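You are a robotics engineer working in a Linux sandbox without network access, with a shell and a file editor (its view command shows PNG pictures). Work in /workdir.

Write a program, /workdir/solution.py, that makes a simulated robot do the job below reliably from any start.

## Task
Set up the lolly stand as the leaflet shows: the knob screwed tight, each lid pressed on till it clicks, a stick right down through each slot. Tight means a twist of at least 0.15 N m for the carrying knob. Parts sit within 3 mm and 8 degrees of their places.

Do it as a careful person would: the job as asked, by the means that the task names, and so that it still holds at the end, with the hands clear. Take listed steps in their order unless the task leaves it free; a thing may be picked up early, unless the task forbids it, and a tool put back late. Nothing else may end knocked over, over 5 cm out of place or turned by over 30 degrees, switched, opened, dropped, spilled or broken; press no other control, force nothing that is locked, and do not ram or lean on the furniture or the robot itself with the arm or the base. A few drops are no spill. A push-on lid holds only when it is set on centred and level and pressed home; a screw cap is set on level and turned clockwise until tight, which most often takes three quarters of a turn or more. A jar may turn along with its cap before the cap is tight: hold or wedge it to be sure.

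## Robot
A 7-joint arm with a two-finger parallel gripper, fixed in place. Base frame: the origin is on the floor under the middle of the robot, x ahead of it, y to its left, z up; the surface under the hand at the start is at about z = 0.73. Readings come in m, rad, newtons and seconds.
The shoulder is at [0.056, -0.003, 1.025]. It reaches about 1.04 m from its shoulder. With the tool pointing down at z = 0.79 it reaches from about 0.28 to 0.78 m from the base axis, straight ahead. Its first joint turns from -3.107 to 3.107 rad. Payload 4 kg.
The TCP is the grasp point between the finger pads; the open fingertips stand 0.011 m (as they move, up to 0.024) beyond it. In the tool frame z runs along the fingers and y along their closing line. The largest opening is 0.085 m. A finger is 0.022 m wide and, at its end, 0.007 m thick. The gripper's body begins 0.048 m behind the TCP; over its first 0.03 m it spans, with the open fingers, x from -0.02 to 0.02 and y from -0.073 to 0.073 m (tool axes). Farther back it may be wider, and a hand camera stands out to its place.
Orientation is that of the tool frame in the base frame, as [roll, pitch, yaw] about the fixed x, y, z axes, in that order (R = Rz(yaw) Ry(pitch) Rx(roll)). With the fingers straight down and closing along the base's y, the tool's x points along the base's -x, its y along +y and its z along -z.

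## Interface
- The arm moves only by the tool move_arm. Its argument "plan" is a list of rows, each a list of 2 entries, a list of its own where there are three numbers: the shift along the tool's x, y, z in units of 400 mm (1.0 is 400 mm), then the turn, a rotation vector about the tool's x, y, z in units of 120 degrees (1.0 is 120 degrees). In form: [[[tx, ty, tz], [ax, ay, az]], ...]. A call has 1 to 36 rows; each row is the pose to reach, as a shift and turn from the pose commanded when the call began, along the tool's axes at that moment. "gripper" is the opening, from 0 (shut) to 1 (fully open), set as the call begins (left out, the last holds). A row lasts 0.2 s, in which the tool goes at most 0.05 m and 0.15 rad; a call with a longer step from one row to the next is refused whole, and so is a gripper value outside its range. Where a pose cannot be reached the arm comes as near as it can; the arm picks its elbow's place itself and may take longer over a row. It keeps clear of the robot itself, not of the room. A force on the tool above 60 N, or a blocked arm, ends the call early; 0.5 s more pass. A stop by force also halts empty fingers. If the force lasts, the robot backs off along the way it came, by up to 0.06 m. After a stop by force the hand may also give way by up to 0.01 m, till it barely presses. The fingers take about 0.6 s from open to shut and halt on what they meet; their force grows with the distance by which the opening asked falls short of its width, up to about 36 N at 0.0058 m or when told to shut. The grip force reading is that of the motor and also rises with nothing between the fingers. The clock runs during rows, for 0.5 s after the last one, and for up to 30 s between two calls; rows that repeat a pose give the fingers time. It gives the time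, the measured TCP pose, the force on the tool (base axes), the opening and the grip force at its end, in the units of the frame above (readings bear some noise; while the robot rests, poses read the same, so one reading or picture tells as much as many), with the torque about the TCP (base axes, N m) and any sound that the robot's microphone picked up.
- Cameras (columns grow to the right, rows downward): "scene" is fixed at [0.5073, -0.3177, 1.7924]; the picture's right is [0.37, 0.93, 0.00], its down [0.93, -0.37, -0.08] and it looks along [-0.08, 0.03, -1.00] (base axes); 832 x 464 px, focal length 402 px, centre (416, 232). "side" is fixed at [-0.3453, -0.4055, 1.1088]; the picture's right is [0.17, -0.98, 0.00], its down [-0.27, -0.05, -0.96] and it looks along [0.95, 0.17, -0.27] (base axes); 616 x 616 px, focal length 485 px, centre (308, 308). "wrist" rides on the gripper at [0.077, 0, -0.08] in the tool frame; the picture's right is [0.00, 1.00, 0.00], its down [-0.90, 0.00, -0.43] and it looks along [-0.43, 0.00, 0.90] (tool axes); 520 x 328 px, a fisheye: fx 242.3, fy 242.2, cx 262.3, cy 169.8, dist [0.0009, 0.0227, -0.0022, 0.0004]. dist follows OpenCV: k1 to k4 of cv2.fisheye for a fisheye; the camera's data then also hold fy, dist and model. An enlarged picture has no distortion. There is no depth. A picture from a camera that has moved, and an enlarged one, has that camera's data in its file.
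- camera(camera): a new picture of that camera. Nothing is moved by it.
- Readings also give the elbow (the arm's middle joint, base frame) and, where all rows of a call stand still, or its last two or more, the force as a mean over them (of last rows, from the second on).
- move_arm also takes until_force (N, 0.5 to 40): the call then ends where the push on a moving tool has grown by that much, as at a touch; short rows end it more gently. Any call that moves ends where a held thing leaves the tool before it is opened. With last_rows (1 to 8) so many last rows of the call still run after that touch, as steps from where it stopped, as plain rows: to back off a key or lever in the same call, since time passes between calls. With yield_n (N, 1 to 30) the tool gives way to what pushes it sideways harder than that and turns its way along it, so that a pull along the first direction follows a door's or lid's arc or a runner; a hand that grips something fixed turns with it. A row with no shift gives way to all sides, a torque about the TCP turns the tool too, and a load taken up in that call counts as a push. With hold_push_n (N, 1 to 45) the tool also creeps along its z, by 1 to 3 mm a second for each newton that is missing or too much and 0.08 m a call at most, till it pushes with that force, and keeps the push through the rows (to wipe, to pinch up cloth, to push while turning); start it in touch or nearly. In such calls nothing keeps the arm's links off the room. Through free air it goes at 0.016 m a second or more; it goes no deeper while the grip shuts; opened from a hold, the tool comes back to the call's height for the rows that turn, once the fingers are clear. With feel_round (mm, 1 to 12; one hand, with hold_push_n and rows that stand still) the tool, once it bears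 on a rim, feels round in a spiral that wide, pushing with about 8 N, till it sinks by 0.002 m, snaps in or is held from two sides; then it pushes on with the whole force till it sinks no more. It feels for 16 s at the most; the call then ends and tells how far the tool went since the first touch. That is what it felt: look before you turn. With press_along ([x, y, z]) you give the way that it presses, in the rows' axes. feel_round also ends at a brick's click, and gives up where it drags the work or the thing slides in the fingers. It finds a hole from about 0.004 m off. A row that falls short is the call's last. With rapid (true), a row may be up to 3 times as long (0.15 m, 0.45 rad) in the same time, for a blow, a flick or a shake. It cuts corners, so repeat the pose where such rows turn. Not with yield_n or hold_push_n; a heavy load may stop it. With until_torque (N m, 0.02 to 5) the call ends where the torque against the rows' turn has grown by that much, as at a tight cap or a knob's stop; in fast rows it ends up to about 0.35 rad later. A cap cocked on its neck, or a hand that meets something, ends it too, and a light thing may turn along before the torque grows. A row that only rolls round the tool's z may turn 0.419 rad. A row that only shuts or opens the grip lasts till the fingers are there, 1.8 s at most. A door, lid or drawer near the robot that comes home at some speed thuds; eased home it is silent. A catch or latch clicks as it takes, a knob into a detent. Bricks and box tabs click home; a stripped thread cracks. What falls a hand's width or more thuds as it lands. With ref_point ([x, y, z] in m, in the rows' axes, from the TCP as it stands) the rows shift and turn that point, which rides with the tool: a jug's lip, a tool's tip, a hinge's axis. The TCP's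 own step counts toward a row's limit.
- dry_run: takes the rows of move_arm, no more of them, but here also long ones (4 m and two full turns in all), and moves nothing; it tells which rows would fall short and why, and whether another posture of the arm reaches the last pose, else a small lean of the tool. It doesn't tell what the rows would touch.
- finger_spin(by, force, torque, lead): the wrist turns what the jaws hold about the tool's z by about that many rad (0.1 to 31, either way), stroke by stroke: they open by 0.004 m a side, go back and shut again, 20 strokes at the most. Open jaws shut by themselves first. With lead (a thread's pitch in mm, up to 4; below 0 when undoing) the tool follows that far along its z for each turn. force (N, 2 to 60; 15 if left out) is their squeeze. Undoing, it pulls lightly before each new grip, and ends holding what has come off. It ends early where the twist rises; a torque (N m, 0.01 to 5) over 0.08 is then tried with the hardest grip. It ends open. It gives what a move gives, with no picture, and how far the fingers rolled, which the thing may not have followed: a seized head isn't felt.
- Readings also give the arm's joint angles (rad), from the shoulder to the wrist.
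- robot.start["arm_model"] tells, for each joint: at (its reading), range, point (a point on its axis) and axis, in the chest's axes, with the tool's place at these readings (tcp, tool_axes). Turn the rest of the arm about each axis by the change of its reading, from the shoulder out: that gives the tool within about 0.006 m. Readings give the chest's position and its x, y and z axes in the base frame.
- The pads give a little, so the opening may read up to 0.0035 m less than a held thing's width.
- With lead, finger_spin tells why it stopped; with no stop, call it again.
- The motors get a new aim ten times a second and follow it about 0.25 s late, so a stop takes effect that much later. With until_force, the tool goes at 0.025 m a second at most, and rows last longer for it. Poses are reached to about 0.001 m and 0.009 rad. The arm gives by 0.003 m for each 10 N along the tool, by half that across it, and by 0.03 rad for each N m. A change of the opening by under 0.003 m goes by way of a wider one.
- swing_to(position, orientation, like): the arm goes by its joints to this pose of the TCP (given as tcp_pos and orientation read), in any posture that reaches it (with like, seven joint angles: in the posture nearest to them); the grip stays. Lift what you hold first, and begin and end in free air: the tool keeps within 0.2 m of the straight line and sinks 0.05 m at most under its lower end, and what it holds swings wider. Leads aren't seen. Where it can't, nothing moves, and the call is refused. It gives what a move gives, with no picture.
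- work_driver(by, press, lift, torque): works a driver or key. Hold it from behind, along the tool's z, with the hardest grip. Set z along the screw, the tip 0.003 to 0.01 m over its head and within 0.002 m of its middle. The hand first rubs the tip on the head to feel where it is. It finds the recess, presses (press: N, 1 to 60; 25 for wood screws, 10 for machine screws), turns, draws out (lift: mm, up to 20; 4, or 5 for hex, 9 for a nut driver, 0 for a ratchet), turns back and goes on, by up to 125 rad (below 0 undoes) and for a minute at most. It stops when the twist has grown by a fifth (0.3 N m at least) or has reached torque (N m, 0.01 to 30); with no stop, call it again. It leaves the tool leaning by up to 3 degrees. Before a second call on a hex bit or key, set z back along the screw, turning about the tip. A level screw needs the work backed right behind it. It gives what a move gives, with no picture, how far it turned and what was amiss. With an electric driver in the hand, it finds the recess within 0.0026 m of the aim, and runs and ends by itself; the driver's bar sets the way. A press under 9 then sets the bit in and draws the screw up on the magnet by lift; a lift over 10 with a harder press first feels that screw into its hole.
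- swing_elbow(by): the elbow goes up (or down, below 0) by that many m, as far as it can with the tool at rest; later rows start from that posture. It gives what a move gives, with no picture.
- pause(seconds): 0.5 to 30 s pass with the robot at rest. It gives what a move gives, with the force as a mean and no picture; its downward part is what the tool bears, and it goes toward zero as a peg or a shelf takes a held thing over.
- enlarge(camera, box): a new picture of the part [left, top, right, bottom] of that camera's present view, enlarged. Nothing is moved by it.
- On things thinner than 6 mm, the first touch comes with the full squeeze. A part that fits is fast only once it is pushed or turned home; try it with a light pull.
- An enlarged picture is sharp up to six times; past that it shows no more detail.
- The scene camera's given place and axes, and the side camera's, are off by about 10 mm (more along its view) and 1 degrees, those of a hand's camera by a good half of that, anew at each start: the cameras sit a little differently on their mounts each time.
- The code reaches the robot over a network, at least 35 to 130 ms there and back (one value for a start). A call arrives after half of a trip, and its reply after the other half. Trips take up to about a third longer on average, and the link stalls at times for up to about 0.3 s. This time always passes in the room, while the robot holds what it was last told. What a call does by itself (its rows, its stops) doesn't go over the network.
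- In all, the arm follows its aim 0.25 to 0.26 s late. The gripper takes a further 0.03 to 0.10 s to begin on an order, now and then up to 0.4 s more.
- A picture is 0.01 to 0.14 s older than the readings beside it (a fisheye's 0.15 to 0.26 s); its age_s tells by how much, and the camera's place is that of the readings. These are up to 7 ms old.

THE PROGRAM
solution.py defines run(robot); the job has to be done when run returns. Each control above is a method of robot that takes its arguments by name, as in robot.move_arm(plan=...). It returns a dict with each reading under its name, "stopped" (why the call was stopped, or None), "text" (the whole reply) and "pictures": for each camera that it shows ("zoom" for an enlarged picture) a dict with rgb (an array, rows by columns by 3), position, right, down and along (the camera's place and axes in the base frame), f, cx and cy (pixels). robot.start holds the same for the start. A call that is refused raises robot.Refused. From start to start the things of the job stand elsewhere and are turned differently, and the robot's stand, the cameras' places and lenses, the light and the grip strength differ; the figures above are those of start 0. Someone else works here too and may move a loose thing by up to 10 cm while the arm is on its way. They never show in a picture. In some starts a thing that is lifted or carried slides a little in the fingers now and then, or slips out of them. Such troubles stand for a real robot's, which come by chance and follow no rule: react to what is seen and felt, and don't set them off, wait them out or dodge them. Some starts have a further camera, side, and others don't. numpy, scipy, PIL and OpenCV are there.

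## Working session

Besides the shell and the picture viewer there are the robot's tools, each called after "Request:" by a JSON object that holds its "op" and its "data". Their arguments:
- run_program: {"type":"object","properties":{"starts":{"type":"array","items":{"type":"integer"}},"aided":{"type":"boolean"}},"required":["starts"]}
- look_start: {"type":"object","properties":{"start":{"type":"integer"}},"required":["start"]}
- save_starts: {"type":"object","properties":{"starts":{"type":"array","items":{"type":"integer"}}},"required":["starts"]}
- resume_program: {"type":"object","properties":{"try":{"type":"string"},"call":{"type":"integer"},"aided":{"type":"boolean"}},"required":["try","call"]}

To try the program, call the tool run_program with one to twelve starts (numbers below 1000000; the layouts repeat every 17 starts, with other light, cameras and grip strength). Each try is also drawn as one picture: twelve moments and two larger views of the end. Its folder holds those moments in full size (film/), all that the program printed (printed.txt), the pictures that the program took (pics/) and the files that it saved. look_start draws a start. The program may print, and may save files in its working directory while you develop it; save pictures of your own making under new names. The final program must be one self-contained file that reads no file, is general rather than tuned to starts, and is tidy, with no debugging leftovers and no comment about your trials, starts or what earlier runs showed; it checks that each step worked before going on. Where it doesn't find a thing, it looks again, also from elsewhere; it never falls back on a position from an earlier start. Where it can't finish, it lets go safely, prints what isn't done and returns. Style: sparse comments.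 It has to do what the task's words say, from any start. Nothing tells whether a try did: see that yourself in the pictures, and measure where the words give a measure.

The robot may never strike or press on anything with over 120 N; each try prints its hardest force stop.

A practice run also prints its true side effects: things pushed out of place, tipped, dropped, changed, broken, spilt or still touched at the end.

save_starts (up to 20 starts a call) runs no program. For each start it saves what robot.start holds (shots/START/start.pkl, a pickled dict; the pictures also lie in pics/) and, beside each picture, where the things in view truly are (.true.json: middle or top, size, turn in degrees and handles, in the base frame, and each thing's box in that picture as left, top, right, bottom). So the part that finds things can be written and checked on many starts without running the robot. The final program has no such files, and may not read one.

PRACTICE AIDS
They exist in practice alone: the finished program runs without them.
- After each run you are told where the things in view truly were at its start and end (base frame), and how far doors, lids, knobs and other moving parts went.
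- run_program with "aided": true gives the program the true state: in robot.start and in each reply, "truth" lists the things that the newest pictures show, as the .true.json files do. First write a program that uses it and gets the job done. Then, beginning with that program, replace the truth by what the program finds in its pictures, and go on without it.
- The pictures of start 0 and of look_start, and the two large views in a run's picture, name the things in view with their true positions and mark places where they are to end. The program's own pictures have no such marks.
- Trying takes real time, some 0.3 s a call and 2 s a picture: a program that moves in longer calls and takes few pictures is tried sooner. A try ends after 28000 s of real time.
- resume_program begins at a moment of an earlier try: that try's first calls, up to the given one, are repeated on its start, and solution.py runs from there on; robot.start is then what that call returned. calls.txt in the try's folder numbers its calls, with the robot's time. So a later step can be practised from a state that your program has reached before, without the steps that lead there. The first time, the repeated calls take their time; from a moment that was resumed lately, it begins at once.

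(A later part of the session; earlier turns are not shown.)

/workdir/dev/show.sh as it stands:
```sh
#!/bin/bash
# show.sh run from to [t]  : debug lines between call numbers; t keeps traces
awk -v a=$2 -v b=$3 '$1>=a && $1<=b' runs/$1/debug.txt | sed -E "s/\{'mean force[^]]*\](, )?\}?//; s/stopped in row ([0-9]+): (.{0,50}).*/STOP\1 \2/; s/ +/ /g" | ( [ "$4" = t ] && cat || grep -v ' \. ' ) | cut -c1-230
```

Request:
{"op": "run_program", "data": {"starts": [34,35,38,39,40,41,42,44,46,47,48,50], "aided": true}}

```text
start 34: the program ran to its end; ended at 1387 s after 674 calls; force stops 0; side effects: none; picture: runs/041_start34/film.png
truly, at the start (base frame, m): lolly stand base middle [0.598, -0.36, 0.777], turned -137.0 degrees; ring holder middle [0.831, -0.265, 0.741], turned -105.0 degrees; lolly mould middle [0.415, -0.345, 0.767], turned -107.0 degrees; lolly stick middle [0.521, -0.53, 0.795], turned -35.0 degrees; lolly mould middle [0.223, -0.395, 0.767], turned 147.0 degrees; lolly stick middle [0.502, -0.557, 0.795], turned -35.0 degrees; lolly mould middle [0.273, -0.314, 0.767], turned -64.0 degrees; lolly stick middle [0.483, -0.585, 0.795], turned -35.0 degrees; lolly mould middle [0.459, -0.445, 0.767], turned 38.0 degrees; lolly stick middle [0.466, -0.609, 0.795], turned -35.0 degrees; lolly mould middle [0.307, -0.416, 0.767], turned 17.0 degrees; lolly stick middle [0.446, -0.637, 0.795], turned -35.0 degrees; lolly mould middle [0.339, -0.562, 0.767], turned -49.0 degrees; lolly stick middle [0.429, -0.662, 0.795], turned -35.0 degrees; carrying knob middle [0.524, -0.162, 0.759], turned -2.0 degrees; mould lid middle [0.655, -0.131, 0.741], turned 100.0 degrees
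truly, at the end (base frame, m): lolly stand base middle [0.597, -0.359, 0.777], turned -137.0 degrees; ring holder middle [0.597, -0.359, 0.798], turned -138.0 degrees; lolly mould middle [0.655, -0.377, 0.776], turned -79.0 degrees; lolly stick middle [0.642, -0.318, 0.799], turned -18.0 degrees; lolly mould middle [0.642, -0.317, 0.776], turned -148.0 degrees; lolly stick middle [0.55, -0.401, 0.799], turned -17.0 degrees; lolly mould middle [0.55, -0.401, 0.776], turned -110.0 degrees; lolly stick middle [0.582, -0.298, 0.799], turned -18.0 degrees; lolly mould middle [0.582, -0.298, 0.776], turned 11.0 degrees; lolly stick middle [0.609, -0.419, 0.799], turned -18.0 degrees; lolly mould middle [0.609, -0.419, 0.776], turned 35.0 degrees; lolly stick middle [0.654, -0.378, 0.799], turned -18.0 degrees; lolly mould middle [0.538, -0.341, 0.776], turned -18.0 degrees; lolly stick middle [0.538, -0.342, 0.799], turned -18.0 degrees; carrying knob middle [0.597, -0.359, 0.838], turned -26.0 degrees; mould lid middle [0.55, -0.401, 0.814], turned 163.0 degrees
The lolly stand is set up.

start 35: the program ran to its end; ended at 952 s after 432 calls; force stops 0; side effects: none; picture: runs/041_start35/film.png
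truly, at the start (base frame, m): lolly stand base middle [0.615, 0.023, 0.777], turned -90.0 degrees; ring holder middle [0.725, 0.25, 0.741], turned -60.0 degrees; lolly mould middle [0.451, -0.222, 0.767], turned -119.0 degrees; lolly stick middle [0.727, -0.104, 0.795], turned -5.0 degrees; lolly mould middle [0.736, -0.025, 0.767], turned 9.0 degrees; lolly stick middle [0.724, -0.136, 0.795], turned -5.0 degrees; lolly mould middle [0.689, -0.349, 0.767], turned -178.0 degrees; lolly stick middle [0.721, -0.17, 0.795], turned -5.0 degrees; lolly mould middle [0.502, -0.145, 0.767], turned -165.0 degrees; lolly stick middle [0.718, -0.2, 0.795], turned -5.0 degrees; lolly mould middle [0.587, -0.196, 0.767], turned 72.0 degrees; lolly stick middle [0.715, -0.234, 0.795], turned -5.0 degrees; lolly mould middle [0.803, -0.305, 0.767], turned -67.0 degrees; lolly stick middle [0.712, -0.264, 0.795], turned -5.0 degrees; carrying knob middle [0.381, -0.053, 0.759], turned -146.0 degrees; mould lid middle [0.474, 0.273, 0.741], turned 92.0 degrees
truly, at the end (base frame, m): lolly stand base middle [0.614, 0.024, 0.777], turned -91.0 degrees; ring holder middle [0.614, 0.024, 0.798], turned -91.0 degrees; lolly mould middle [0.666, 0.054, 0.776], turned -60.0 degrees; lolly stick middle [0.559, -0.006, 0.799], turned 30.0 degrees; lolly mould middle [0.666, -0.008, 0.776], turned 44.0 degrees; lolly stick middle [0.613, -0.038, 0.799], turned 28.0 degrees; lolly mould middle [0.56, 0.057, 0.776], turned -120.0 degrees; lolly stick middle [0.613, 0.086, 0.799], turned 29.0 degrees; lolly mould middle [0.613, 0.086, 0.776], turned -61.0 degrees; lolly stick middle [0.665, -0.008, 0.799], turned 30.0 degrees; lolly mould middle [0.559, -0.006, 0.776], turned 123.0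 degrees; lolly stick middle [0.666, 0.054, 0.799], turned 30.0 degrees; lolly mould middle [0.613, -0.037, 0.776], turned -14.0 degrees; lolly stick middle [0.56, 0.056, 0.799], turned 29.0 degrees; carrying knob middle [0.614, 0.024, 0.838], turned -141.0 degrees; mould lid middle [0.559, -0.006, 0.814], turned 29.0 degrees
The lolly stand is set up.

start 38: the program ran to its end; ended at 976 s after 441 calls; force stops 0; side effects: none; picture: runs/041_start38/film.png
truly, at the start (base frame, m): lolly stand base middle [0.639, 0.005, 0.777], turned -109.0 degrees; ring holder middle [0.725, 0.258, 0.741], turned -60.0 degrees; lolly mould middle [0.587, -0.176, 0.767], turned 35.0 degrees; lolly stick middle [0.725, -0.139, 0.795], turned 0.0 degrees; lolly mould middle [0.422, -0.062, 0.767], turned -58.0 degrees; lolly stick middle [0.725, -0.171, 0.795], turned 0.0 degrees; lolly mould middle [0.451, -0.198, 0.767], turned 101.0 degrees; lolly stick middle [0.725, -0.205, 0.795], turned 0.0 degrees; lolly mould middle [0.525, -0.286, 0.767], turned -149.0 degrees; lolly stick middle [0.725, -0.235, 0.795], turned 0.0 degrees; lolly mould middle [0.875, -0.272, 0.767], turned 43.0 degrees; lolly stick middle [0.725, -0.269, 0.795], turned 0.0 degrees; lolly mould middle [0.608, -0.313, 0.767], turned 14.0 degrees; lolly stick middle [0.725, -0.299, 0.795], turned 0.0 degrees; carrying knob middle [0.472, 0.073, 0.759], turned -114.0 degrees; mould lid middle [0.443, 0.314, 0.741], turned 113.0 degrees
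truly, at the end (base frame, m): lolly stand base middle [0.641, 0.006, 0.777], turned -110.0 degrees; ring holder middle [0.641, 0.007, 0.798], turned -109.0 degrees; lolly mould middle [0.601, 0.054, 0.776], turned 0.0 degrees; lolly stick middle [0.602, 0.054, 0.799], turned 11.0 degrees; lolly mould middle [0.58, -0.005, 0.776], turned -54.0 degrees; lolly stick middle [0.661, 0.064, 0.799], turned 10.0 degrees; lolly mould middle [0.681, -0.04, 0.776], turned 82.0 degrees; lolly stick middle [0.703, 0.019, 0.799], turned 10.0 degrees; lolly mould middle [0.662, 0.064, 0.776], turned 131.0 degrees; lolly stick middle [0.681, -0.04, 0.799], turned 11.0 degrees; lolly mould middle [0.621, -0.052, 0.776], turned 76.0 degrees; lolly stick middle [0.621, -0.053, 0.799], turned 11.0 degrees; lolly mould middle [0.702, 0.019, 0.776], turned 54.0 degrees; lolly stick middle [0.58, -0.005, 0.799], turned -169.0 degrees; carrying knob middle [0.641, 0.006, 0.838], turned -140.0 degrees; mould lid middle [0.58, -0.005, 0.814], turned -169.0 degrees
The lolly stand is set up.

start 39: the program ran to its end; ended at 1315 s after 584 calls; force stops 0; side effects: none; picture: runs/041_start39/film.png
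truly, at the start (base frame, m): lolly stand base middle [0.635, 0.009, 0.777], turned -9.0 degrees; ring holder middle [0.727, 0.246, 0.741], turned -57.0 degrees; lolly mould middle [0.582, -0.136, 0.767], turned -55.0 degrees; lolly stick middle [0.713, -0.169, 0.795], turned 1.0 degrees; lolly mould middle [0.407, -0.216, 0.767], turned 11.0 degrees; lolly stick middle [0.713, -0.201, 0.795], turned 1.0 degrees; lolly mould middle [0.521, -0.226, 0.767], turned -104.0 degrees; lolly stick middle [0.714, -0.235, 0.795], turned 1.0 degrees; lolly mould middle [0.469, 0.026, 0.767], turned 171.0 degrees; lolly stick middle [0.715, -0.265, 0.795], turned 1.0 degrees; lolly mould middle [0.844, -0.305, 0.767], turned 105.0 degrees; lolly stick middle [0.715, -0.299, 0.795], turned 1.0 degrees; lolly mould middle [0.388, -0.075, 0.767], turned -165.0 degrees; lolly stick middle [0.716, -0.329, 0.795], turned 1.0 degrees; carrying knob middle [0.401, 0.033, 0.759], turned -171.0 degrees; mould lid middle [0.321, 0.234, 0.741], turned -159.0 degrees
truly, at the end (base frame, m): lolly stand base middle [0.636, 0.013, 0.777], turned -13.0 degrees; ring holder middle [0.635, 0.014, 0.798], turned -73.0 degrees; lolly mould middle [0.593, -0.031, 0.776], turned 8.0 degrees; lolly stick middle [0.592, -0.031, 0.799], turned -12.0 degrees; lolly mould middle [0.676, 0.059, 0.776], turned 97.0 degrees; lolly stick middle [0.617, 0.074, 0.799], turned -12.0 degrees; lolly mould middle [0.617, 0.073, 0.776], turned -153.0 degrees; lolly stick middle [0.695, 0.001, 0.799], turned -13.0 degrees; lolly mould middle [0.574, 0.028, 0.776], turned 171.0 degrees; lolly stick middle [0.676, 0.059, 0.799], turned -13.0 degrees; lolly mould middle [0.653, -0.045, 0.776], turned 162.0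 degrees; lolly stick middle [0.574, 0.028, 0.799], turned 167.0 degrees; lolly mould middle [0.696, 0.001, 0.776], turned -147.0 degrees; lolly stick middle [0.652, -0.046, 0.799], turned -12.0 degrees; carrying knob middle [0.636, 0.013, 0.838], turned 140.0 degrees; mould lid middle [0.696, 0.001, 0.814], turned 167.0 degrees
The lolly stand is set up.

start 40: the program ran to its end; ended at 1084 s after 446 calls; force stops 0; side effects: none; picture: runs/041_start40/film.png
truly, at the start (base frame, m): lolly stand base middle [0.628, 0.327, 0.777], turned -3.0 degrees; ring holder middle [0.731, 0.553, 0.741], turned -60.0 degrees; lolly mould middle [0.364, 0.24, 0.767], turned 130.0 degrees; lolly stick middle [0.751, 0.18, 0.795], turned -9.0 degrees; lolly mould middle [0.628, -0.026, 0.767], turned 92.0 degrees; lolly stick middle [0.747, 0.148, 0.795], turned -9.0 degrees; lolly mould middle [0.55, 0.114, 0.767], turned -121.0 degrees; lolly stick middle [0.741, 0.114, 0.795], turned -9.0 degrees; lolly mould middle [0.442, 0.294, 0.767], turned 36.0 degrees; lolly stick middle [0.737, 0.085, 0.795], turned -9.0 degrees; lolly mould middle [0.805, -0.074, 0.767], turned 87.0 degrees; lolly stick middle [0.732, 0.051, 0.795], turned -9.0 degrees; lolly mould middle [0.648, 0.144, 0.767], turned -57.0 degrees; lolly stick middle [0.728, 0.022, 0.795], turned -9.0 degrees; carrying knob middle [0.372, 0.348, 0.759], turned -175.0 degrees; mould lid middle [0.344, 0.57, 0.741], turned -22.0 degrees
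truly, at the end (base frame, m): lolly stand base middle [0.627, 0.329, 0.777], turned -3.0 degrees; ring holder middle [0.627, 0.329, 0.798], turned -122.0 degrees; lolly mould middle [0.655, 0.274, 0.776], turned 76.0 degrees; lolly stick middle [0.599, 0.383, 0.799], turned 58.0 degrees; lolly mould middle [0.599, 0.383, 0.776], turned 174.0 degrees; lolly stick middle [0.69, 0.326, 0.799], turned 59.0 degrees; lolly mould middle [0.689, 0.326, 0.776], turned -107.0 degrees; lolly stick middle [0.66, 0.38, 0.799], turned 59.0 degrees; lolly mould middle [0.66, 0.381, 0.776], turned 51.0 degrees; lolly stick middle [0.655, 0.273, 0.799], turned 58.0 degrees; lolly mould middle [0.564, 0.331, 0.776], turned 131.0 degrees; lolly stick middle [0.602, 0.299, 0.806], turned -32.0 degrees; lolly mould middle [0.595, 0.275, 0.776], turned -6.0 degrees; lolly stick middle [0.565, 0.332, 0.799], turned 58.0 degrees; carrying knob middle [0.627, 0.329, 0.838], turned -153.0 degrees; mould lid middle [0.655, 0.274, 0.814], turned -122.0 degrees
Stopped: there is no room to take a stick to its place.
Not fitted: 1 x stick.

start 41: the program ran to its end; ended at 1979 s after 738 calls; force stops 0; side effects: none; picture: runs/041_start41/film.png
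truly, at the start (base frame, m): lolly stand base middle [0.682, 0.216, 0.777], turned -96.0 degrees; ring holder middle [0.73, 0.448, 0.741], turned -59.0 degrees; lolly mould middle [0.556, 0.093, 0.767], turned 172.0 degrees; lolly stick middle [0.725, 0.061, 0.795], turned 0.0 degrees; lolly mould middle [0.651, 0.03, 0.767], turned 115.0 degrees; lolly stick middle [0.725, 0.029, 0.795], turned 0.0 degrees; lolly mould middle [0.453, 0.129, 0.767], turned 177.0 degrees; lolly stick middle [0.725, -0.005, 0.795], turned 0.0 degrees; lolly mould middle [0.421, 0.259, 0.767], turned 118.0 degrees; lolly stick middle [0.725, -0.035, 0.795], turned 0.0 degrees; lolly mould middle [0.548, -0.09, 0.767], turned -75.0 degrees; lolly stick middle [0.725, -0.069, 0.795], turned 0.0 degrees; lolly mould middle [0.632, -0.081, 0.767], turned -119.0 degrees; lolly stick middle [0.725, -0.099, 0.795], turned 0.0 degrees; carrying knob middle [0.497, 0.25, 0.759], turned -175.0 degrees; mould lid middle [0.378, 0.509, 0.741], turned -31.0 degrees
truly, at the end (base frame, m): lolly stand base middle [0.682, 0.217, 0.777], turned -97.0 degrees; ring holder middle [0.682, 0.216, 0.798], turned -98.0 degrees; lolly mould middle [0.739, 0.239, 0.776], turned -174.0 degrees; lolly stick middle [0.73, 0.177, 0.799], turned 22.0 degrees; lolly mould middle [0.625, 0.192, 0.776], turned 136.0 degrees; lolly stick middle [0.723, 0.025, 0.795], turned 0.0 degrees; lolly mould middle [0.633, 0.254, 0.776], turned 125.0 degrees; lolly stick middle [0.714, -0.043, 0.765], turned -1.0 degrees; lolly mould middle [0.69, 0.278, 0.776], turned 125.0 degrees; lolly stick middle [0.675, 0.154, 0.799], turned 23.0 degrees; lolly mould middle [0.731, 0.177, 0.776], turned -76.0 degrees; lolly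 stick middle [0.689, 0.278, 0.799], turned 22.0 degrees; lolly mould middle [0.674, 0.154, 0.776], turned -164.0 degrees; lolly stick middle [0.739, 0.238, 0.799], turned 21.0 degrees; carrying knob middle [0.682, 0.217, 0.838], turned 163.0 degrees; mould lid middle [0.69, 0.278, 0.814], turned 22.0 degrees
Stopped: 0.4669994529670712 is not a number from -0.4 to 0.4.
Not fitted: 2 x stick.

start 42: the program ran to its end; ended at 930 s after 422 calls; force stops 0; side effects: none; picture: runs/041_start42/film.png
truly, at the start (base frame, m): lolly stand base middle [0.558, 0.154, 0.777], turned 161.0 degrees; ring holder middle [0.732, 0.396, 0.741], turned -57.0 degrees; lolly mould middle [0.347, 0.093, 0.767], turned 65.0 degrees; lolly stick middle [0.698, -0.014, 0.795], turned 7.0 degrees; lolly mould middle [0.407, 0.236, 0.767], turned -1.0 degrees; lolly stick middle [0.701, -0.046, 0.795], turned 7.0 degrees; lolly mould middle [0.614, -0.09, 0.767], turned -2.0 degrees; lolly stick middle [0.706, -0.08, 0.795], turned 7.0 degrees; lolly mould middle [0.699, 0.157, 0.767], turned 20.0 degrees; lolly stick middle [0.709, -0.109, 0.795], turned 7.0 degrees; lolly mould middle [0.435, -0.068, 0.767], turned 34.0 degrees; lolly stick middle [0.713, -0.143, 0.795], turned 7.0 degrees; lolly mould middle [0.523, -0.107, 0.767], turned -80.0 degrees; lolly stick middle [0.717, -0.173, 0.795], turned 7.0 degrees; carrying knob middle [0.349, 0.269, 0.759], turned 78.0 degrees; mould lid middle [0.336, 0.357, 0.741], turned 87.0 degrees
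truly, at the end (base frame, m): lolly stand base middle [0.555, 0.153, 0.777], turned 159.0 degrees; ring holder middle [0.555, 0.152, 0.798], turned -81.0 degrees; lolly mould middle [0.612, 0.131, 0.776], turned 68.0 degrees; lolly stick middle [0.496, 0.173, 0.799], turned 40.0 degrees; lolly mould middle [0.564, 0.091, 0.776], turned 62.0 degrees; lolly stick middle [0.602, 0.192, 0.799], turned 40.0 degrees; lolly mould middle [0.602, 0.192, 0.776], turned 45.0 degrees; lolly stick middle [0.506, 0.113, 0.799], turned -142.0 degrees; lolly mould middle [0.506, 0.114, 0.776], turned 21.0 degrees; lolly stick middle [0.563, 0.09, 0.799], turned 40.0 degrees; lolly mould middle [0.496, 0.174, 0.776], turned 12.0 degrees; lolly stick middle [0.611, 0.131, 0.799], turned 40.0 degrees; lolly mould middle [0.546, 0.213, 0.776], turned -138.0 degrees; lolly stick middle [0.546, 0.213, 0.799], turned 40.0 degrees; carrying knob middle [0.555, 0.153, 0.838], turned 81.0 degrees; mould lid middle [0.602, 0.192, 0.814], turned 40.0 degrees
The lolly stand is set up.

start 44: the program ran to its end; ended at 463 s after 210 calls; force stops 0; side effects: lolly deck is still touched; picture: runs/041_start44/film.png
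truly, at the start (base frame, m): lolly stand base middle [0.667, 0.025, 0.777], turned -164.0 degrees; ring holder middle [0.725, 0.25, 0.741], turned -60.0 degrees; lolly mould middle [0.594, -0.204, 0.767], turned 119.0 degrees; lolly stick middle [0.717, -0.191, 0.795], turned -6.0 degrees; lolly mould middle [0.397, -0.265, 0.767], turned -4.0 degrees; lolly stick middle [0.713, -0.222, 0.795], turned -6.0 degrees; lolly mould middle [0.576, -0.286, 0.767], turned 49.0 degrees; lolly stick middle [0.71, -0.256, 0.795], turned -6.0 degrees; lolly mould middle [0.413, 0.01, 0.767], turned 48.0 degrees; lolly stick middle [0.706, -0.286, 0.795], turned -6.0 degrees; lolly mould middle [0.424, -0.132, 0.767], turned 66.0 degrees; lolly stick middle [0.703, -0.32, 0.795], turned -6.0 degrees; lolly mould middle [0.501, -0.123, 0.767], turned -101.0 degrees; lolly stick middle [0.699, -0.35, 0.795], turned -6.0 degrees; carrying knob middle [0.503, 0.102, 0.759], turned 111.0 degrees; mould lid middle [0.372, 0.236, 0.741], turned 109.0 degrees
truly, at the end (base frame, m): lolly stand base middle [0.64, 0.063, 0.777], turned -121.0 degrees; ring holder middle [0.645, 0.068, 0.996], turned -55.0 degrees; lolly mould middle [0.594, -0.204, 0.767], turned 119.0 degrees; lolly stick middle [0.717, -0.191, 0.795], turned -6.0 degrees; lolly mould middle [0.397, -0.265, 0.767], turned -4.0 degrees; lolly stick middle [0.713, -0.222, 0.795], turned -6.0 degrees; lolly mould middle [0.576, -0.286, 0.767], turned 49.0 degrees; lolly stick middle [0.71, -0.256, 0.795], turned -6.0 degrees; lolly mould middle [0.413, 0.01, 0.767], turned 48.0 degrees; lolly stick middle [0.706, -0.286, 0.795], turned -6.0 degrees; lolly mould middle [0.424, -0.132, 0.767], turned 66.0 degrees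; lolly stick middle [0.703, -0.32, 0.795], turned -6.0 degrees; lolly mould middle [0.501, -0.123, 0.767], turned -101.0 degrees; lolly stick middle [0.699, -0.35, 0.795], turned -6.0 degrees; carrying knob middle [0.658, 0.108, 0.765], turned 5.0 degrees; mould lid middle [0.372, 0.236, 0.741], turned 109.0 degrees
Stopped: the knob does not get tight.
Not fitted: 6 x mould, 6 x lid, 6 x stick.

start 46: the program ran to its end; ended at 1236 s after 546 calls; force stops 0; side effects: none; picture: runs/041_start46/film.png
truly, at the start (base frame, m): lolly stand base middle [0.589, -0.411, 0.777], turned -139.0 degrees; ring holder middle [0.827, -0.345, 0.741], turned -109.0 degrees; lolly mould middle [0.417, -0.752, 0.767], turned 49.0 degrees; lolly stick middle [0.425, -0.532, 0.795], turned -33.0 degrees; lolly mould middle [0.456, -0.312, 0.767], turned 112.0 degrees; lolly stick middle [0.408, -0.559, 0.795], turned -33.0 degrees; lolly mould middle [0.254, -0.426, 0.767], turned 0.0 degrees; lolly stick middle [0.389, -0.587, 0.795], turned -33.0 degrees; lolly mould middle [0.572, -0.605, 0.767], turned -65.0 degrees; lolly stick middle [0.373, -0.612, 0.795], turned -33.0 degrees; lolly mould middle [0.392, -0.462, 0.767], turned -61.0 degrees; lolly stick middle [0.354, -0.641, 0.795], turned -33.0 degrees; lolly mould middle [0.221, -0.55, 0.767], turned 81.0 degrees; lolly stick middle [0.337, -0.666, 0.795], turned -33.0 degrees; carrying knob middle [0.493, -0.23, 0.759], turned -124.0 degrees; mould lid middle [0.623, -0.104, 0.741], turned -95.0 degrees
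truly, at the end (base frame, m): lolly stand base middle [0.59, -0.41, 0.777], turned -140.0 degrees; ring holder middle [0.59, -0.41, 0.798], turned -140.0 degrees; lolly mould middle [0.542, -0.45, 0.776], turned 141.0 degrees; lolly stick middle [0.426, -0.534, 0.795], turned -31.0 degrees; lolly mould middle [0.647, -0.431, 0.776], turned 130.0 degrees; lolly stick middle [0.599, -0.471, 0.799], turned -20.0 degrees; lolly mould middle [0.638, -0.371, 0.776], turned 79.0 degrees; lolly stick middle [0.638, -0.371, 0.799], turned -19.0 degrees; lolly mould middle [0.531, -0.389, 0.776], turned -54.0 degrees; lolly stick middle [0.542, -0.449, 0.799], turned -20.0 degrees; lolly mould middle [0.579, -0.349, 0.776], turned -89.0 degrees; lolly stick middle [0.646, -0.431, 0.799], turned -21.0 degrees; lolly mould middle [0.6, -0.471, 0.776], turned 106.0 degrees; lolly stick middle [0.531, -0.389, 0.799], turned 161.0 degrees; carrying knob middle [0.59, -0.41, 0.838], turned -120.0 degrees; mould lid middle [0.579, -0.349, 0.814], turned 160.0 degrees
Stopped: there is no room to take a stick to its place.
Not fitted: 1 x stick.

start 47: the program ran to its end; ended at 921 s after 407 calls; force stops 0; side effects: none; picture: runs/041_start47/film.png
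truly, at the start (base frame, m): lolly stand base middle [0.589, 0.289, 0.777], turned -9.0 degrees; ring holder middle [0.725, 0.55, 0.741], turned -60.0 degrees; lolly mould middle [0.618, 0.033, 0.767], turned -98.0 degrees; lolly stick middle [0.725, 0.161, 0.795], turned 0.0 degrees; lolly mould middle [0.542, 0.058, 0.767], turned -35.0 degrees; lolly stick middle [0.725, 0.129, 0.795], turned 0.0 degrees; lolly mould middle [0.496, 0.156, 0.767], turned -99.0 degrees; lolly stick middle [0.725, 0.095, 0.795], turned 0.0 degrees; lolly mould middle [0.822, 0.027, 0.767], turned 175.0 degrees; lolly stick middle [0.725, 0.065, 0.795], turned 0.0 degrees; lolly mould middle [0.431, 0.304, 0.767], turned 90.0 degrees; lolly stick middle [0.725, 0.031, 0.795], turned 0.0 degrees; lolly mould middle [0.662, -0.057, 0.767], turned 174.0 degrees; lolly stick middle [0.725, 0.001, 0.795], turned 0.0 degrees; carrying knob middle [0.451, 0.364, 0.759], turned -130.0 degrees; mould lid middle [0.407, 0.623, 0.741], turned -88.0 degrees
truly, at the end (base frame, m): lolly stand base middle [0.587, 0.286, 0.777], turned -11.0 degrees; ring holder middle [0.587, 0.286, 0.798], turned -131.0 degrees; lolly mould middle [0.566, 0.344, 0.776], turned -35.0 degrees; lolly stick middle [0.526, 0.298, 0.799], turned 48.0 degrees; lolly mould middle [0.607, 0.227, 0.776], turned -115.0 degrees; lolly stick middle [0.627, 0.33, 0.799], turned 49.0 degrees; lolly mould middle [0.627, 0.331, 0.776], turned -71.0 degrees; lolly stick middle [0.647, 0.273, 0.799], turned 50.0 degrees; lolly mould middle [0.546, 0.238, 0.776], turned -165.0 degrees; lolly stick middle [0.565, 0.343, 0.799], turned 49.0 degrees; lolly mould middle [0.526, 0.297, 0.776], turned 43.0 degrees; lolly stick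 middle [0.546, 0.237, 0.799], turned 51.0 degrees; lolly mould middle [0.648, 0.273, 0.776], turned 158.0 degrees; lolly stick middle [0.607, 0.226, 0.799], turned 50.0 degrees; carrying knob middle [0.587, 0.286, 0.838], turned -162.0 degrees; mould lid middle [0.648, 0.273, 0.814], turned -130.0 degrees
The lolly stand is set up.

start 48: the program ran to its end; ended at 957 s after 424 calls; force stops 0; side effects: none; picture: runs/041_start48/film.png
truly, at the start (base frame, m): lolly stand base middle [0.656, 0.107, 0.777], turned 49.0 degrees; ring holder middle [0.725, 0.35, 0.741], turned -60.0 degrees; lolly mould middle [0.514, -0.136, 0.767], turned -109.0 degrees; lolly stick middle [0.748, -0.038, 0.795], turned 1.0 degrees; lolly mould middle [0.491, 0.033, 0.767], turned -121.0 degrees; lolly stick middle [0.748, -0.07, 0.795], turned 1.0 degrees; lolly mould middle [0.355, -0.096, 0.767], turned -37.0 degrees; lolly stick middle [0.749, -0.104, 0.795], turned 1.0 degrees; lolly mould middle [0.639, -0.246, 0.767], turned 53.0 degrees; lolly stick middle [0.749, -0.134, 0.795], turned 1.0 degrees; lolly mould middle [0.383, 0.042, 0.767], turned -163.0 degrees; lolly stick middle [0.75, -0.168, 0.795], turned 1.0 degrees; lolly mould middle [0.665, -0.062, 0.767], turned 143.0 degrees; lolly stick middle [0.75, -0.198, 0.795], turned 1.0 degrees; carrying knob middle [0.454, 0.113, 0.759], turned 9.0 degrees; mould lid middle [0.299, 0.336, 0.741], turned 38.0 degrees
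truly, at the end (base frame, m): lolly stand base middle [0.656, 0.108, 0.777], turned 48.0 degrees; ring holder middle [0.656, 0.108, 0.798], turned -72.0 degrees; lolly mould middle [0.717, 0.096, 0.776], turned -100.0 degrees; lolly stick middle [0.697, 0.153, 0.799], turned -12.0 degrees; lolly mould middle [0.637, 0.167, 0.776], turned 160.0 degrees; lolly stick middle [0.637, 0.167, 0.799], turned -12.0 degrees; lolly mould middle [0.596, 0.12, 0.776], turned -35.0 degrees; lolly stick middle [0.688, 0.094, 0.792], turned 26.0 degrees; lolly mould middle [0.614, 0.061, 0.776], turned 85.0 degrees; lolly stick middle [0.717, 0.096, 0.799], turned -12.0 degrees; lolly mould middle [0.676, 0.049, 0.776], turned 163.0 degrees; lolly stick middle [0.675, 0.049, 0.799], turned -14.0 degrees; lolly mould middle [0.697, 0.154, 0.776], turned 162.0 degrees; lolly stick middle [0.613, 0.061, 0.799], turned -12.0 degrees; carrying knob middle [0.656, 0.108, 0.838], turned 22.0 degrees; mould lid middle [0.717, 0.096, 0.814], turned -12.0 degrees
Stopped: there is no room to take a stick to its place.
Not fitted: 1 x stick.

start 50: the program ran to its end; ended at 1090 s after 488 calls; force stops 0; side effects: none; picture: runs/041_start50/film.png
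truly, at the start (base frame, m): lolly stand base middle [0.666, 0.122, 0.777], turned 2.0 degrees; ring holder middle [0.735, 0.352, 0.741], turned -59.0 degrees; lolly mould middle [0.441, 0.069, 0.767], turned -77.0 degrees; lolly stick middle [0.695, -0.067, 0.795], turned 9.0 degrees; lolly mould middle [0.523, -0.088, 0.767], turned -170.0 degrees; lolly stick middle [0.7, -0.099, 0.795], turned 9.0 degrees; lolly mould middle [0.535, 0.112, 0.767], turned 180.0 degrees; lolly stick middle [0.705, -0.133, 0.795], turned 9.0 degrees; lolly mould middle [0.471, -0.185, 0.767], turned 76.0 degrees; lolly stick middle [0.709, -0.162, 0.795], turned 9.0 degrees; lolly mould middle [0.438, -0.105, 0.767], turned -3.0 degrees; lolly stick middle [0.714, -0.196, 0.795], turned 9.0 degrees; lolly mould middle [0.392, -0.229, 0.767], turned 86.0 degrees; lolly stick middle [0.719, -0.226, 0.795], turned 9.0 degrees; carrying knob middle [0.515, 0.187, 0.759], turned -125.0 degrees; mould lid middle [0.338, 0.277, 0.741], turned 20.0 degrees
truly, at the end (base frame, m): lolly stand base middle [0.664, 0.12, 0.777], turned 1.0 degrees; ring holder middle [0.664, 0.119, 0.798], turned -58.0 degrees; lolly mould middle [0.692, 0.173, 0.776], turned -62.0 degrees; lolly stick middle [0.635, 0.063, 0.799], turned 3.0 degrees; lolly mould middle [0.726, 0.121, 0.776], turned -162.0 degrees; lolly stick middle [0.725, 0.12, 0.799], turned 3.0 degrees; lolly mould middle [0.697, 0.066, 0.776], turned 170.0 degrees; lolly stick middle [0.602, 0.116, 0.799], turned -177.0 degrees; lolly mould middle [0.631, 0.171, 0.776], turned 41.0 degrees; lolly stick middle [0.692, 0.173, 0.799], turned 4.0 degrees; lolly mould middle [0.602, 0.116, 0.776], turned 23.0 degrees; lolly stick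 middle [0.63, 0.17, 0.799], turned 3.0 degrees; lolly mould middle [0.635, 0.063, 0.776], turned -168.0 degrees; lolly stick middle [0.696, 0.065, 0.799], turned 2.0 degrees; carrying knob middle [0.664, 0.12, 0.838], turned 169.0 degrees; mould lid middle [0.631, 0.171, 0.814], turned 3.0 degrees
The lolly stand is set up.
```

```bash
cd /workdir && dev/show.sh 041_start44 28 90 t | grep -v 'vs truth' | cut -c1-210 | head -90
```

```text
 28 64.2 . 4 {'gripper': 0.0} [0.7213 0.2489 0.7627] d [ 0.3 -0.5 -0. ] F [-0.1, -0.9, 0.2] M -0.02 w 0.0339 j [ 0.5 1.2 0.4 0.9 -0.5 1.1 0.4] 
 28 64.2 gripped 0.0339
 28 64.2 seat costs [0.2495]
 29 66.0 . 5 {} [0.7202 0.2494 0.8729] d [-0.8 -0. -1.8] F [-0.4, -1.0, -0.3] M 0.0 w 0.0339 j [ 0.5 1. 0.5 0.7 -0.4 1.3 0.3] 
 30 68.2 . 8 {} [0.6608 0.0245 0.8715] d [-2.2 -2.7 -3.2] F [0.1, -0.5, -0.8] M 0.0 w 0.0339 j [ 0.4 0.8 0.7 1.3 -0.5 1. 0.1] 
 31 68.2 in hand holder [0.91 0.91 0.25 0.3 0.32 0.23 0.28 0.31 0.34 0.27 0.24 0.25 0.36 0.36 0.29 0.25 0.3 0.33 0.27 0.17 0.26 0.3 0.27 0.18 0.26 0.24 0.27 0.2 ] shift [-0.1 0.1 -0.6] turn [ 0. 0. -0.]
 31 68.2 stand share 0.70 shift [-0.4 0.3 0. ] turn [ 0. -0. -0.]
 32 72.5 . 8 {'until_force': 4} [0.6644 0.0309 0.8476] d [ 1.8 3.4 -0.1] F [0.0, 1.1, -0.3] M 0.02 w 0.0339 j [ 0.4 0.9 0.6 1.3 -0.5 1. 0.1] 
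 33 73.6 . 3 {} [0.6633 0.0271 0.849 ] d [ 0.7 -0.4 1.3] F [0.5, 0.4, -0.4] M -0.01 w 0.0339 j [ 0.4 0.9 0.6 1.3 -0.5 1. 0.1] 
 34 74.8 . 3 {} [0.6623 0.0277 0.8478] d [-0.3 0.2 0.1] F [-0.4, -0.1, -0.4] M 0.0 w 0.0339 j [ 0.4 0.9 0.6 1.4 -0.5 1. 0.1] 
 35 77.3 . 11 {'until_force': 4} [0.6626 0.0265 0.8198] d [ 0. -1. 8.6] F [0.8, -0.2, 0.7] M 0.01 w 0.0339 j [ 0.4 0.9 0.6 1.4 -0.6 0.9 0.1] STOP10 the force on the tool changed by as much as was as
 35 77.3 touch True [ 0.0458 -0.9904 0.5635]
 36 78.9 . 4 {'gripper': 0.5647058823529412} [0.6626 0.0265 0.8198] d [-0. 0. 0.] F [0.9, -0.2, -0.2] M 0.0 w 0.0483 j [ 0.4 0.9 0.6 1.4 -0.6 0.9 0.1] 
 37 80.1 . 3 {} [0.6621 0.0248 0.8535] d [-0.5 -1.7 -1.3] F [-0.4, -0.1, 0.4] M 0.01 w 0.0483 j [ 0.4 0.8 0.6 1.3 -0.5 1. 0.1] 
 38 80.1 stand shares [0.35 0.87]
 38 80.1 seated holder share 0.90 shift [-0.3 -0.5 -0.4] turn [-0. 0. -0.2]
 39 82.7 . 8 {} [0.6374 0.0262 0.8945] d [0. 1. 1.] F [0.5, -0.1, 0.1] M -0.01 w 0.0483 j [ 0.3 0.5 0.4 1.9 -0.6 0.3 0.6] 
 40 82.7 stand shares [0.35 0.87]
 40 82.7 grip knob [0.503 0.1025 0.731 ] style [0.038 0. ] heading 0.2618 cost 0.1005
 41 85.9 . 10 {'gripper': 0.5411764705882353} [0.5001 0.1045 0.8245] d [-2.9 2. 2.7] F [0.2, 0.2, -0.9] M 0.02 w 0.0462 j [ 0.6 0.7 0.5 1.8 -0.4 0.8 0.4] 
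 42 85.9 located knob share 0.91 shift [-0.1 0.1 0. ] turn [-0. 0. 0.]
 43 88.2 . 6 {'until_force': 5} [0.5062 0.0998 0.7894] d [ 3.3 -2.9 -2.4] F [0.5, 0.5, -0.1] M 0.01 w 0.0462 j [ 0.5 0.7 0.5 1.8 -0.5 0.7 0.5] 
 44 89.0 . 1 {} [0.5064 0.0998 0.7897] d [ 3.5 -2.9 -2.1] F [0.2, 0.5, 0.2] M 0.0 w 0.0462 j [ 0.5 0.7 0.5 1.8 -0.5 0.7 0.4] 
 45 89.0 located knob share 0.78 shift [ 0.1 -0.2 0. ] turn [ 0. -0. -0.]
 46 90.7 . 4 {'gripper': 0.0} [0.506 0.0993 0.7897] d [-0. -1. 0.2] F [-0.9, -0.1, -0.8] M 0.01 w 0.0317 j [ 0.5 0.7 0.5 1.8 -0.5 0.7 0.4] 
 46 90.7 gripped 0.0317
 46 90.7 seat costs [0.0495]
 47 92.6 . 6 {} [0.5053 0.0985 0.9167] d [-0.7 -1.8 0.4] F [0.3, 0.1, -0.2] M 0.0 w 0.0317 j [ 0.6 0.5 0.6 1.7 -0.3 1. 0.3] 
 48 94.6 . 7 {} [0.6664 0.0241 0.9159] d [-2.2 -2.8 -0.4] F [-0.7, -0.1, -1.0] M 0.0 w 0.0317 j [ 0.3 0.9 0.6 1.1 -0.4 1.3 0.2] 
 49 94.6 in hand knob [0.93 0.93 0.54 0.41] shift [0.9 0.7 0.2] turn [ 0.1 -0.2 -0. ]
 49 94.6 stand share 0.82 shift [-0.2 -0.1 0. ] turn [-0. -0. 0.1]
 50 97.2 . 8 {'until_force': 4} [0.6711 0.0277 0.8898] d [2.6 0.9 0.5] F [0.5, 0.7, -0.6] M -0.02 w 0.0317 j [ 0.3 0.9 0.6 1.1 -0.4 1.3 0.2] 
 51 98.3 . 3 {} [0.6689 0.027 0.8891] d [ 0.4 0.2 -0.2] F [-0.1, -0.5, -0.4] M 0.01 w 0.0317 j [ 0.3 0.9 0.6 1.1 -0.4 1.3 0.2] 
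 52 99.5 . 3 {} [0.6683 0.0264 0.89 ] d [-0.2 -0.4 0.7] F [0.3, -0.1, -0.2] M -0.02 w 0.0317 j [ 0.3 0.9 0.6 1.1 -0.4 1.3 0.2] 
 53 100.7 . 3 {} [0.6689 0.0271 0.8886] d [ 0.4 0.3 -0.7] F [0.6, -0.2, -0.1] M -0.04 w 0.0317 j [ 0.3 0.9 0.6 1.1 -0.4 1.3 0.2] 
 54 102.1 . 7 {'until_force': 4} [0.668 0.0273 0.8761] d [-0.5 0.5 7.8] F [0.1, 0.3, -10.0] M 0.01 w 0.0317 j [ 0.3 0.9 0.6 1.1 -0.4 1.2 0.2] STOP5 the force on the tool changed by as much as was as
 54 102.1 touch True [-0.4742 0.5099 -0.2237]
 55 124.5 . spin {} [0.6702 0.0292 0.8792] d [0. 0. 0.] F [0.2, -0.6, 0.3] M -0.03 w 0.0001 j [ 0.2 0.9 0.4 1.1 -0.3 1.2 -0. ] the grip shut on nothing 'fingers rolled': 3.316, 'strokes': 2}
 56 126.6 . spin {} [0.6702 0.0292 0.8792] d [0. 0. 0.] F [0.1, 0.6, -0.9] M 0.01 w 0.0001 j [ 0.2 0.9 0.4 1.1 -0.3 1.2 -0. ] the jaws are shut, and hold nothing 'fingers rolled': 0.0, 'strokes': 0}
 57 128.8 . 8 {'gripper': 0.5411764705882353} [0.6706 0.0295 0.8786] d [ 0.4 0.3 -0.6] F [0.5, -0.3, -0.4] M -0.02 w 0.0457 j [ 0.2 0.9 0.2 1.1 -0.2 1.2 0.6] 
 58 130.5 . 4 {'gripper': 0.0} [0.6706 0.0295 0.8785] d [ 0.4 0.3 -0.7] F [-0.8, 0.2, -0.2] M 0.01 w 0.0 j [ 0.2 0.9 0.2 1.1 -0.2 1.2 0.6] 
 59 131.7 . 3 {'hold_push_n': 8} [0.6706 0.0295 0.8683] d [ 0.4 0.3 -10.9] F [-0.4, 0.2, -0.1] M 0.0 w 0.0 j [ 0.2 0.9 0.2 1.1 -0.2 1.2 0.6] 
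 60 134.7 . 12 {'hold_push_n': 8, 'until_torque': 0.15} [0.6713 0.0297 0.8474] d [ 1.1 0.5 -31.8] F [-1.2, 1.2, 6.1] M 0.03 w 0.0 j [ 0.2 0.9 0.3 1.1 -0.2 1.1 0.5] 
 61 135.8 . 3 {'hold_push_n': 8} [0.6712 0.0297 0.8474] d [ 1. 0.5 -31.8] F [-0.7, 0.8, 9.0] M 0.02 w 0.0 j [ 0.2 0.9 0.3 1.1 -0.2 1.1 0.5] 
 62 138.8 . 12 {'hold_push_n': 8, 'until_torque': 0.2} [0.6724 0.0291 0.8472] d [ 2.2 -0.1 -32. ] F [-0.5, -1.0, 8.0] M 0.03 w 0.0 j [ 0.2 0.9 0.3 1.1 -0.3 1.2 0.3] 
 63 139.9 . 3 {'hold_push_n': 8} [0.6724 0.0291 0.8472] d [ 2.2 -0.1 -32. ] F [0.0, -2.2, 8.0] M 0.03 w 0.0 j [ 0.2 0.9 0.3 1.1 -0.3 1.2 0.3] 
 64 142.9 . 12 {'hold_push_n': 8, 'until_torque': 0.24} [0.6724 0.0279 0.8471] d [ 2.2 -1.3 -32.1] F [2.3, -0.8, 7.8] M 0.03 w 0.0 j [ 0.2 0.9 0.4 1.1 -0.3 1.1 0.1] 
 65 144.1 . 3 {'hold_push_n': 8} [0.6724 0.0279 0.8471] d [ 2.2 -1.3 -32.1] F [1.1, -1.2, 6.5] M 0.06 w 0.0 j [ 0.2 0.9 0.4 1.1 -0.3 1.1 0.1] 
 66 147.1 . 12 {'hold_push_n': 8, 'until_torque': 0.24} [0.6727 0.0273 0.8473] d [ 2.5 -1.9 -31.9] F [0.5, -2.2, 8.3] M 0.01 w 0.0 j [ 0.2 0.9 0.4 1.1 -0.3 1.2 -0. ] 
 67 148.2 . 3 {'hold_push_n': 8} [0.6727 0.0273 0.8473] d [ 2.5 -1.9 -31.9] F [0.5, -2.2, 7.7] M 0.04 w 0.0 j [ 0.2 0.9 0.4 1.1 -0.3 1.2 -0. ] 
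 68 151.2 . 12 {'hold_push_n': 8, 'until_torque': 0.28} [0.6728 0.027 0.8473] d [ 2.6 -2.2 -31.9] F [0.1, -2.5, 7.0] M 0.06 w 0.0 j [ 0.2 0.9 0.4 1.1 -0.4 1.2 -0.2] 
 68 151.2 borne 0
 69 153.4 . 4 {'gripper': 0.5411764705882353} [0.6726 0.0274 0.8469] d [ 2.4 -1.8 -32.3] F [0.1, 0.4, -0.2] M -0.04 w 0.0462 j [ 0.2 0.9 0.4 1.1 -0.4 1.2 -0.2] 
 70 155.7 . spin {} [0.6726 0.0273 0.8473] d [0. 0. 0.] F [0.2, 0.3, 1.3] M -0.03 w 0.0 j [ 0.2 0.9 0.4 1.1 -0.4 1.2 -0.2] the jaws are shut, and hold nothing 'fingers rolled': 0.0, 'strokes': 0}
 71 158.1 . 9 {'gripper': 0.5411764705882353} [0.6732 0.028 0.849 ] d [0.6 0.7 1.7] F [0.1, -0.9, -0.5] M -0.02 w 0.0463 j [ 0.1 0.9 0.2 1.1 -0.2 1.2 0.6] 
 72 159.9 . 4 {'gripper': 0.0} [0.6732 0.0281 0.8482] d [0.6 0.8 0.9] F [0.1, 0.2, 0.1] M -0.02 w 0.0001 j [ 0.1 0.9 0.2 1.1 -0.2 1.2 0.6] 
 73 161.1 . 3 {'hold_push_n': 8} [0.6736 0.0282 0.8471] d [ 1. 0.9 -0.2] F [-3.3, -1.2, 8.3] M -0.02 w 0.0001 j [ 0.1 0.9 0.2 1.1 -0.2 1.1 0.6] 
 74 164.0 . 12 {'hold_push_n': 8, 'until_torque': 0.15} [0.674 0.0269 0.8473] d [ 1.4 -0.4 0. ] F [-2.7, -0.8, 8.2] M 0.02 w 0.0001 j [ 0.2 0.9 0.2 1.1 -0.2 1.2 0.5] 
 75 165.2 . 3 {'hold_push_n': 8} [0.674 0.0269 0.8473] d [ 1.4 -0.4 0. ] F [-2.8, 0.0, 8.0] M 0.05 w 0.0001 j [ 0.2 0.9 0.2 1.1 -0.2 1.2 0.5] 
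 76 168.2 . 12 {'hold_push_n': 8, 'until_torque': 0.2} [0.674 0.0261 0.8473] d [ 1.4 -1.2 0. ] F [-0.8, -1.5, 8.2] M 0.04 w 0.0001 j [ 0.2 0.9 0.3 1.1 -0.2 1.1 0.3] 
 77 169.3 . 3 {'hold_push_n': 8} [0.674 0.0261 0.8473] d [ 1.4 -1.2 0. ] F [0.3, -1.5, 8.3] M 0.02 w 0.0001 j [ 0.2 0.9 0.3 1.1 -0.2 1.1 0.3] 
 78 172.3 . 12 {'hold_push_n': 8, 'until_torque': 0.24} [0.6741 0.0258 0.8472] d [ 1.5 -1.5 -0.1] F [-1.8, -2.6, 8.3] M 0.06 w 0.0001 j [ 0.2 0.9 0.3 1.1 -0.3 1.2 0.1] 
 79 173.4 . 3 {'hold_push_n': 8} [0.6741 0.0258 0.8472] d [ 1.5 -1.5 -0.1] F [-1.5, -2.3, 8.0] M 0.04 w 0.0001 j [ 0.2 0.9 0.3 1.1 -0.3 1.2 0.1] 
 80 176.4 . 12 {'hold_push_n': 8, 'until_torque': 0.24} [0.6738 0.0256 0.8472] d [ 1.2 -1.7 -0.1] F [-1.1, -2.7, 7.8] M 0.07 w 0.0001 j [ 0.2 0.9 0.4 1.1 -0.3 1.2 -0. ] 
 81 177.6 . 3 {'hold_push_n': 8} [0.6738 0.0256 0.8472] d [ 1.2 -1.7 -0.1] F [-0.6, -2.6, 7.9] M 0.03 w 0.0001 j [ 0.2 0.9 0.4 1.1 -0.3 1.2 -0. ] 
 82 180.6 . 12 {'hold_push_n': 8, 'until_torque': 0.28} [0.6733 0.0257 0.8473] d [ 0.7 -1.6 0. ] F [-0.6, -2.9, 7.1] M 0.02 w 0.0001 j [ 0.2 0.9 0.4 1.1 -0.3 1.2 -0.2] 
 82 180.6 borne 0
 83 183.2 . 4 {'gripper': 0.5411764705882353} [0.6729 0.0261 0.8477] d [ 0.3 -1.2 0.4] F [-0.5, -0.6, -0.2] M -0.02 w 0.0463 j [ 0.2 0.9 0.4 1.1 -0.3 1.2 -0.2] 
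 84 185.5 . spin {} [0.6729 0.0261 0.8477] d [0. 0. 0.] F [0.2, 0.6, 0.5] M -0.01 w 0.0002 j [ 0.2 0.9 0.4 1.1 -0.3 1.2 -0.2] the jaws are shut, and hold nothing 'fingers rolled': 0.0, 'strokes': 0}
 85 187.9 . 9 {'gripper': 0.5411764705882353} [0.6723 0.0271 0.8476] d [-0.6 1. -0.1] F [-0.5, 0.1, 0.0] M 0.0 w 0.0455 j [ 0.1 0.9 0.2 1.1 -0.2 1.1 0.6] 
 86 189.7 . 4 {'gripper': 0.0} [0.6723 0.0271 0.8474] d [-0.6 1. -0.3] F [0.3, -0.1, 0.2] M -0.01 w 0.0002 j [ 0.1 0.9 0.2 1.1 -0.2 1.1 0.6] 
 87 190.8 . 3 {'hold_push_n': 8} [0.6725 0.0271 0.8473] d [-0.4 1. -0.4] F [-2.8, -0.9, 7.6] M -0.02 w 0.0002 j [ 0.1 0.9 0.2 1.1 -0.2 1.1 0.6] 
 88 193.8 . 12 {'hold_push_n': 8, 'until_torque': 0.15} [0.6733 0.026 0.8472] d [ 0.4 -0.1 -0.5] F [-1.1, -1.1, 7.6] M 0.04 w 0.0002 j [ 0.1 0.9 0.2 1.1 -0.2 1.1 0.4] 
 89 195.0 . 3 {'hold_push_n': 8} [0.6733 0.026 0.8472] d [ 0.4 -0.1 -0.5] F [-0.5, -0.7, 6.7] M 0.04 w 0.0002 j [ 0.1 0.9 0.2 1.1 -0.2 1.1 0.4] 
 90 197.9 . 12 {'hold_push_n': 8, 'until_torque': 0.2} [0.6732 0.0254 0.8474] d [ 0.3 -0.7 -0.3] F [0.3, -1.0, 7.5] M 0.06 w 0.0002 j [ 0.2 0.9 0.3 1.1 -0.2 1.1 0.3] 
```

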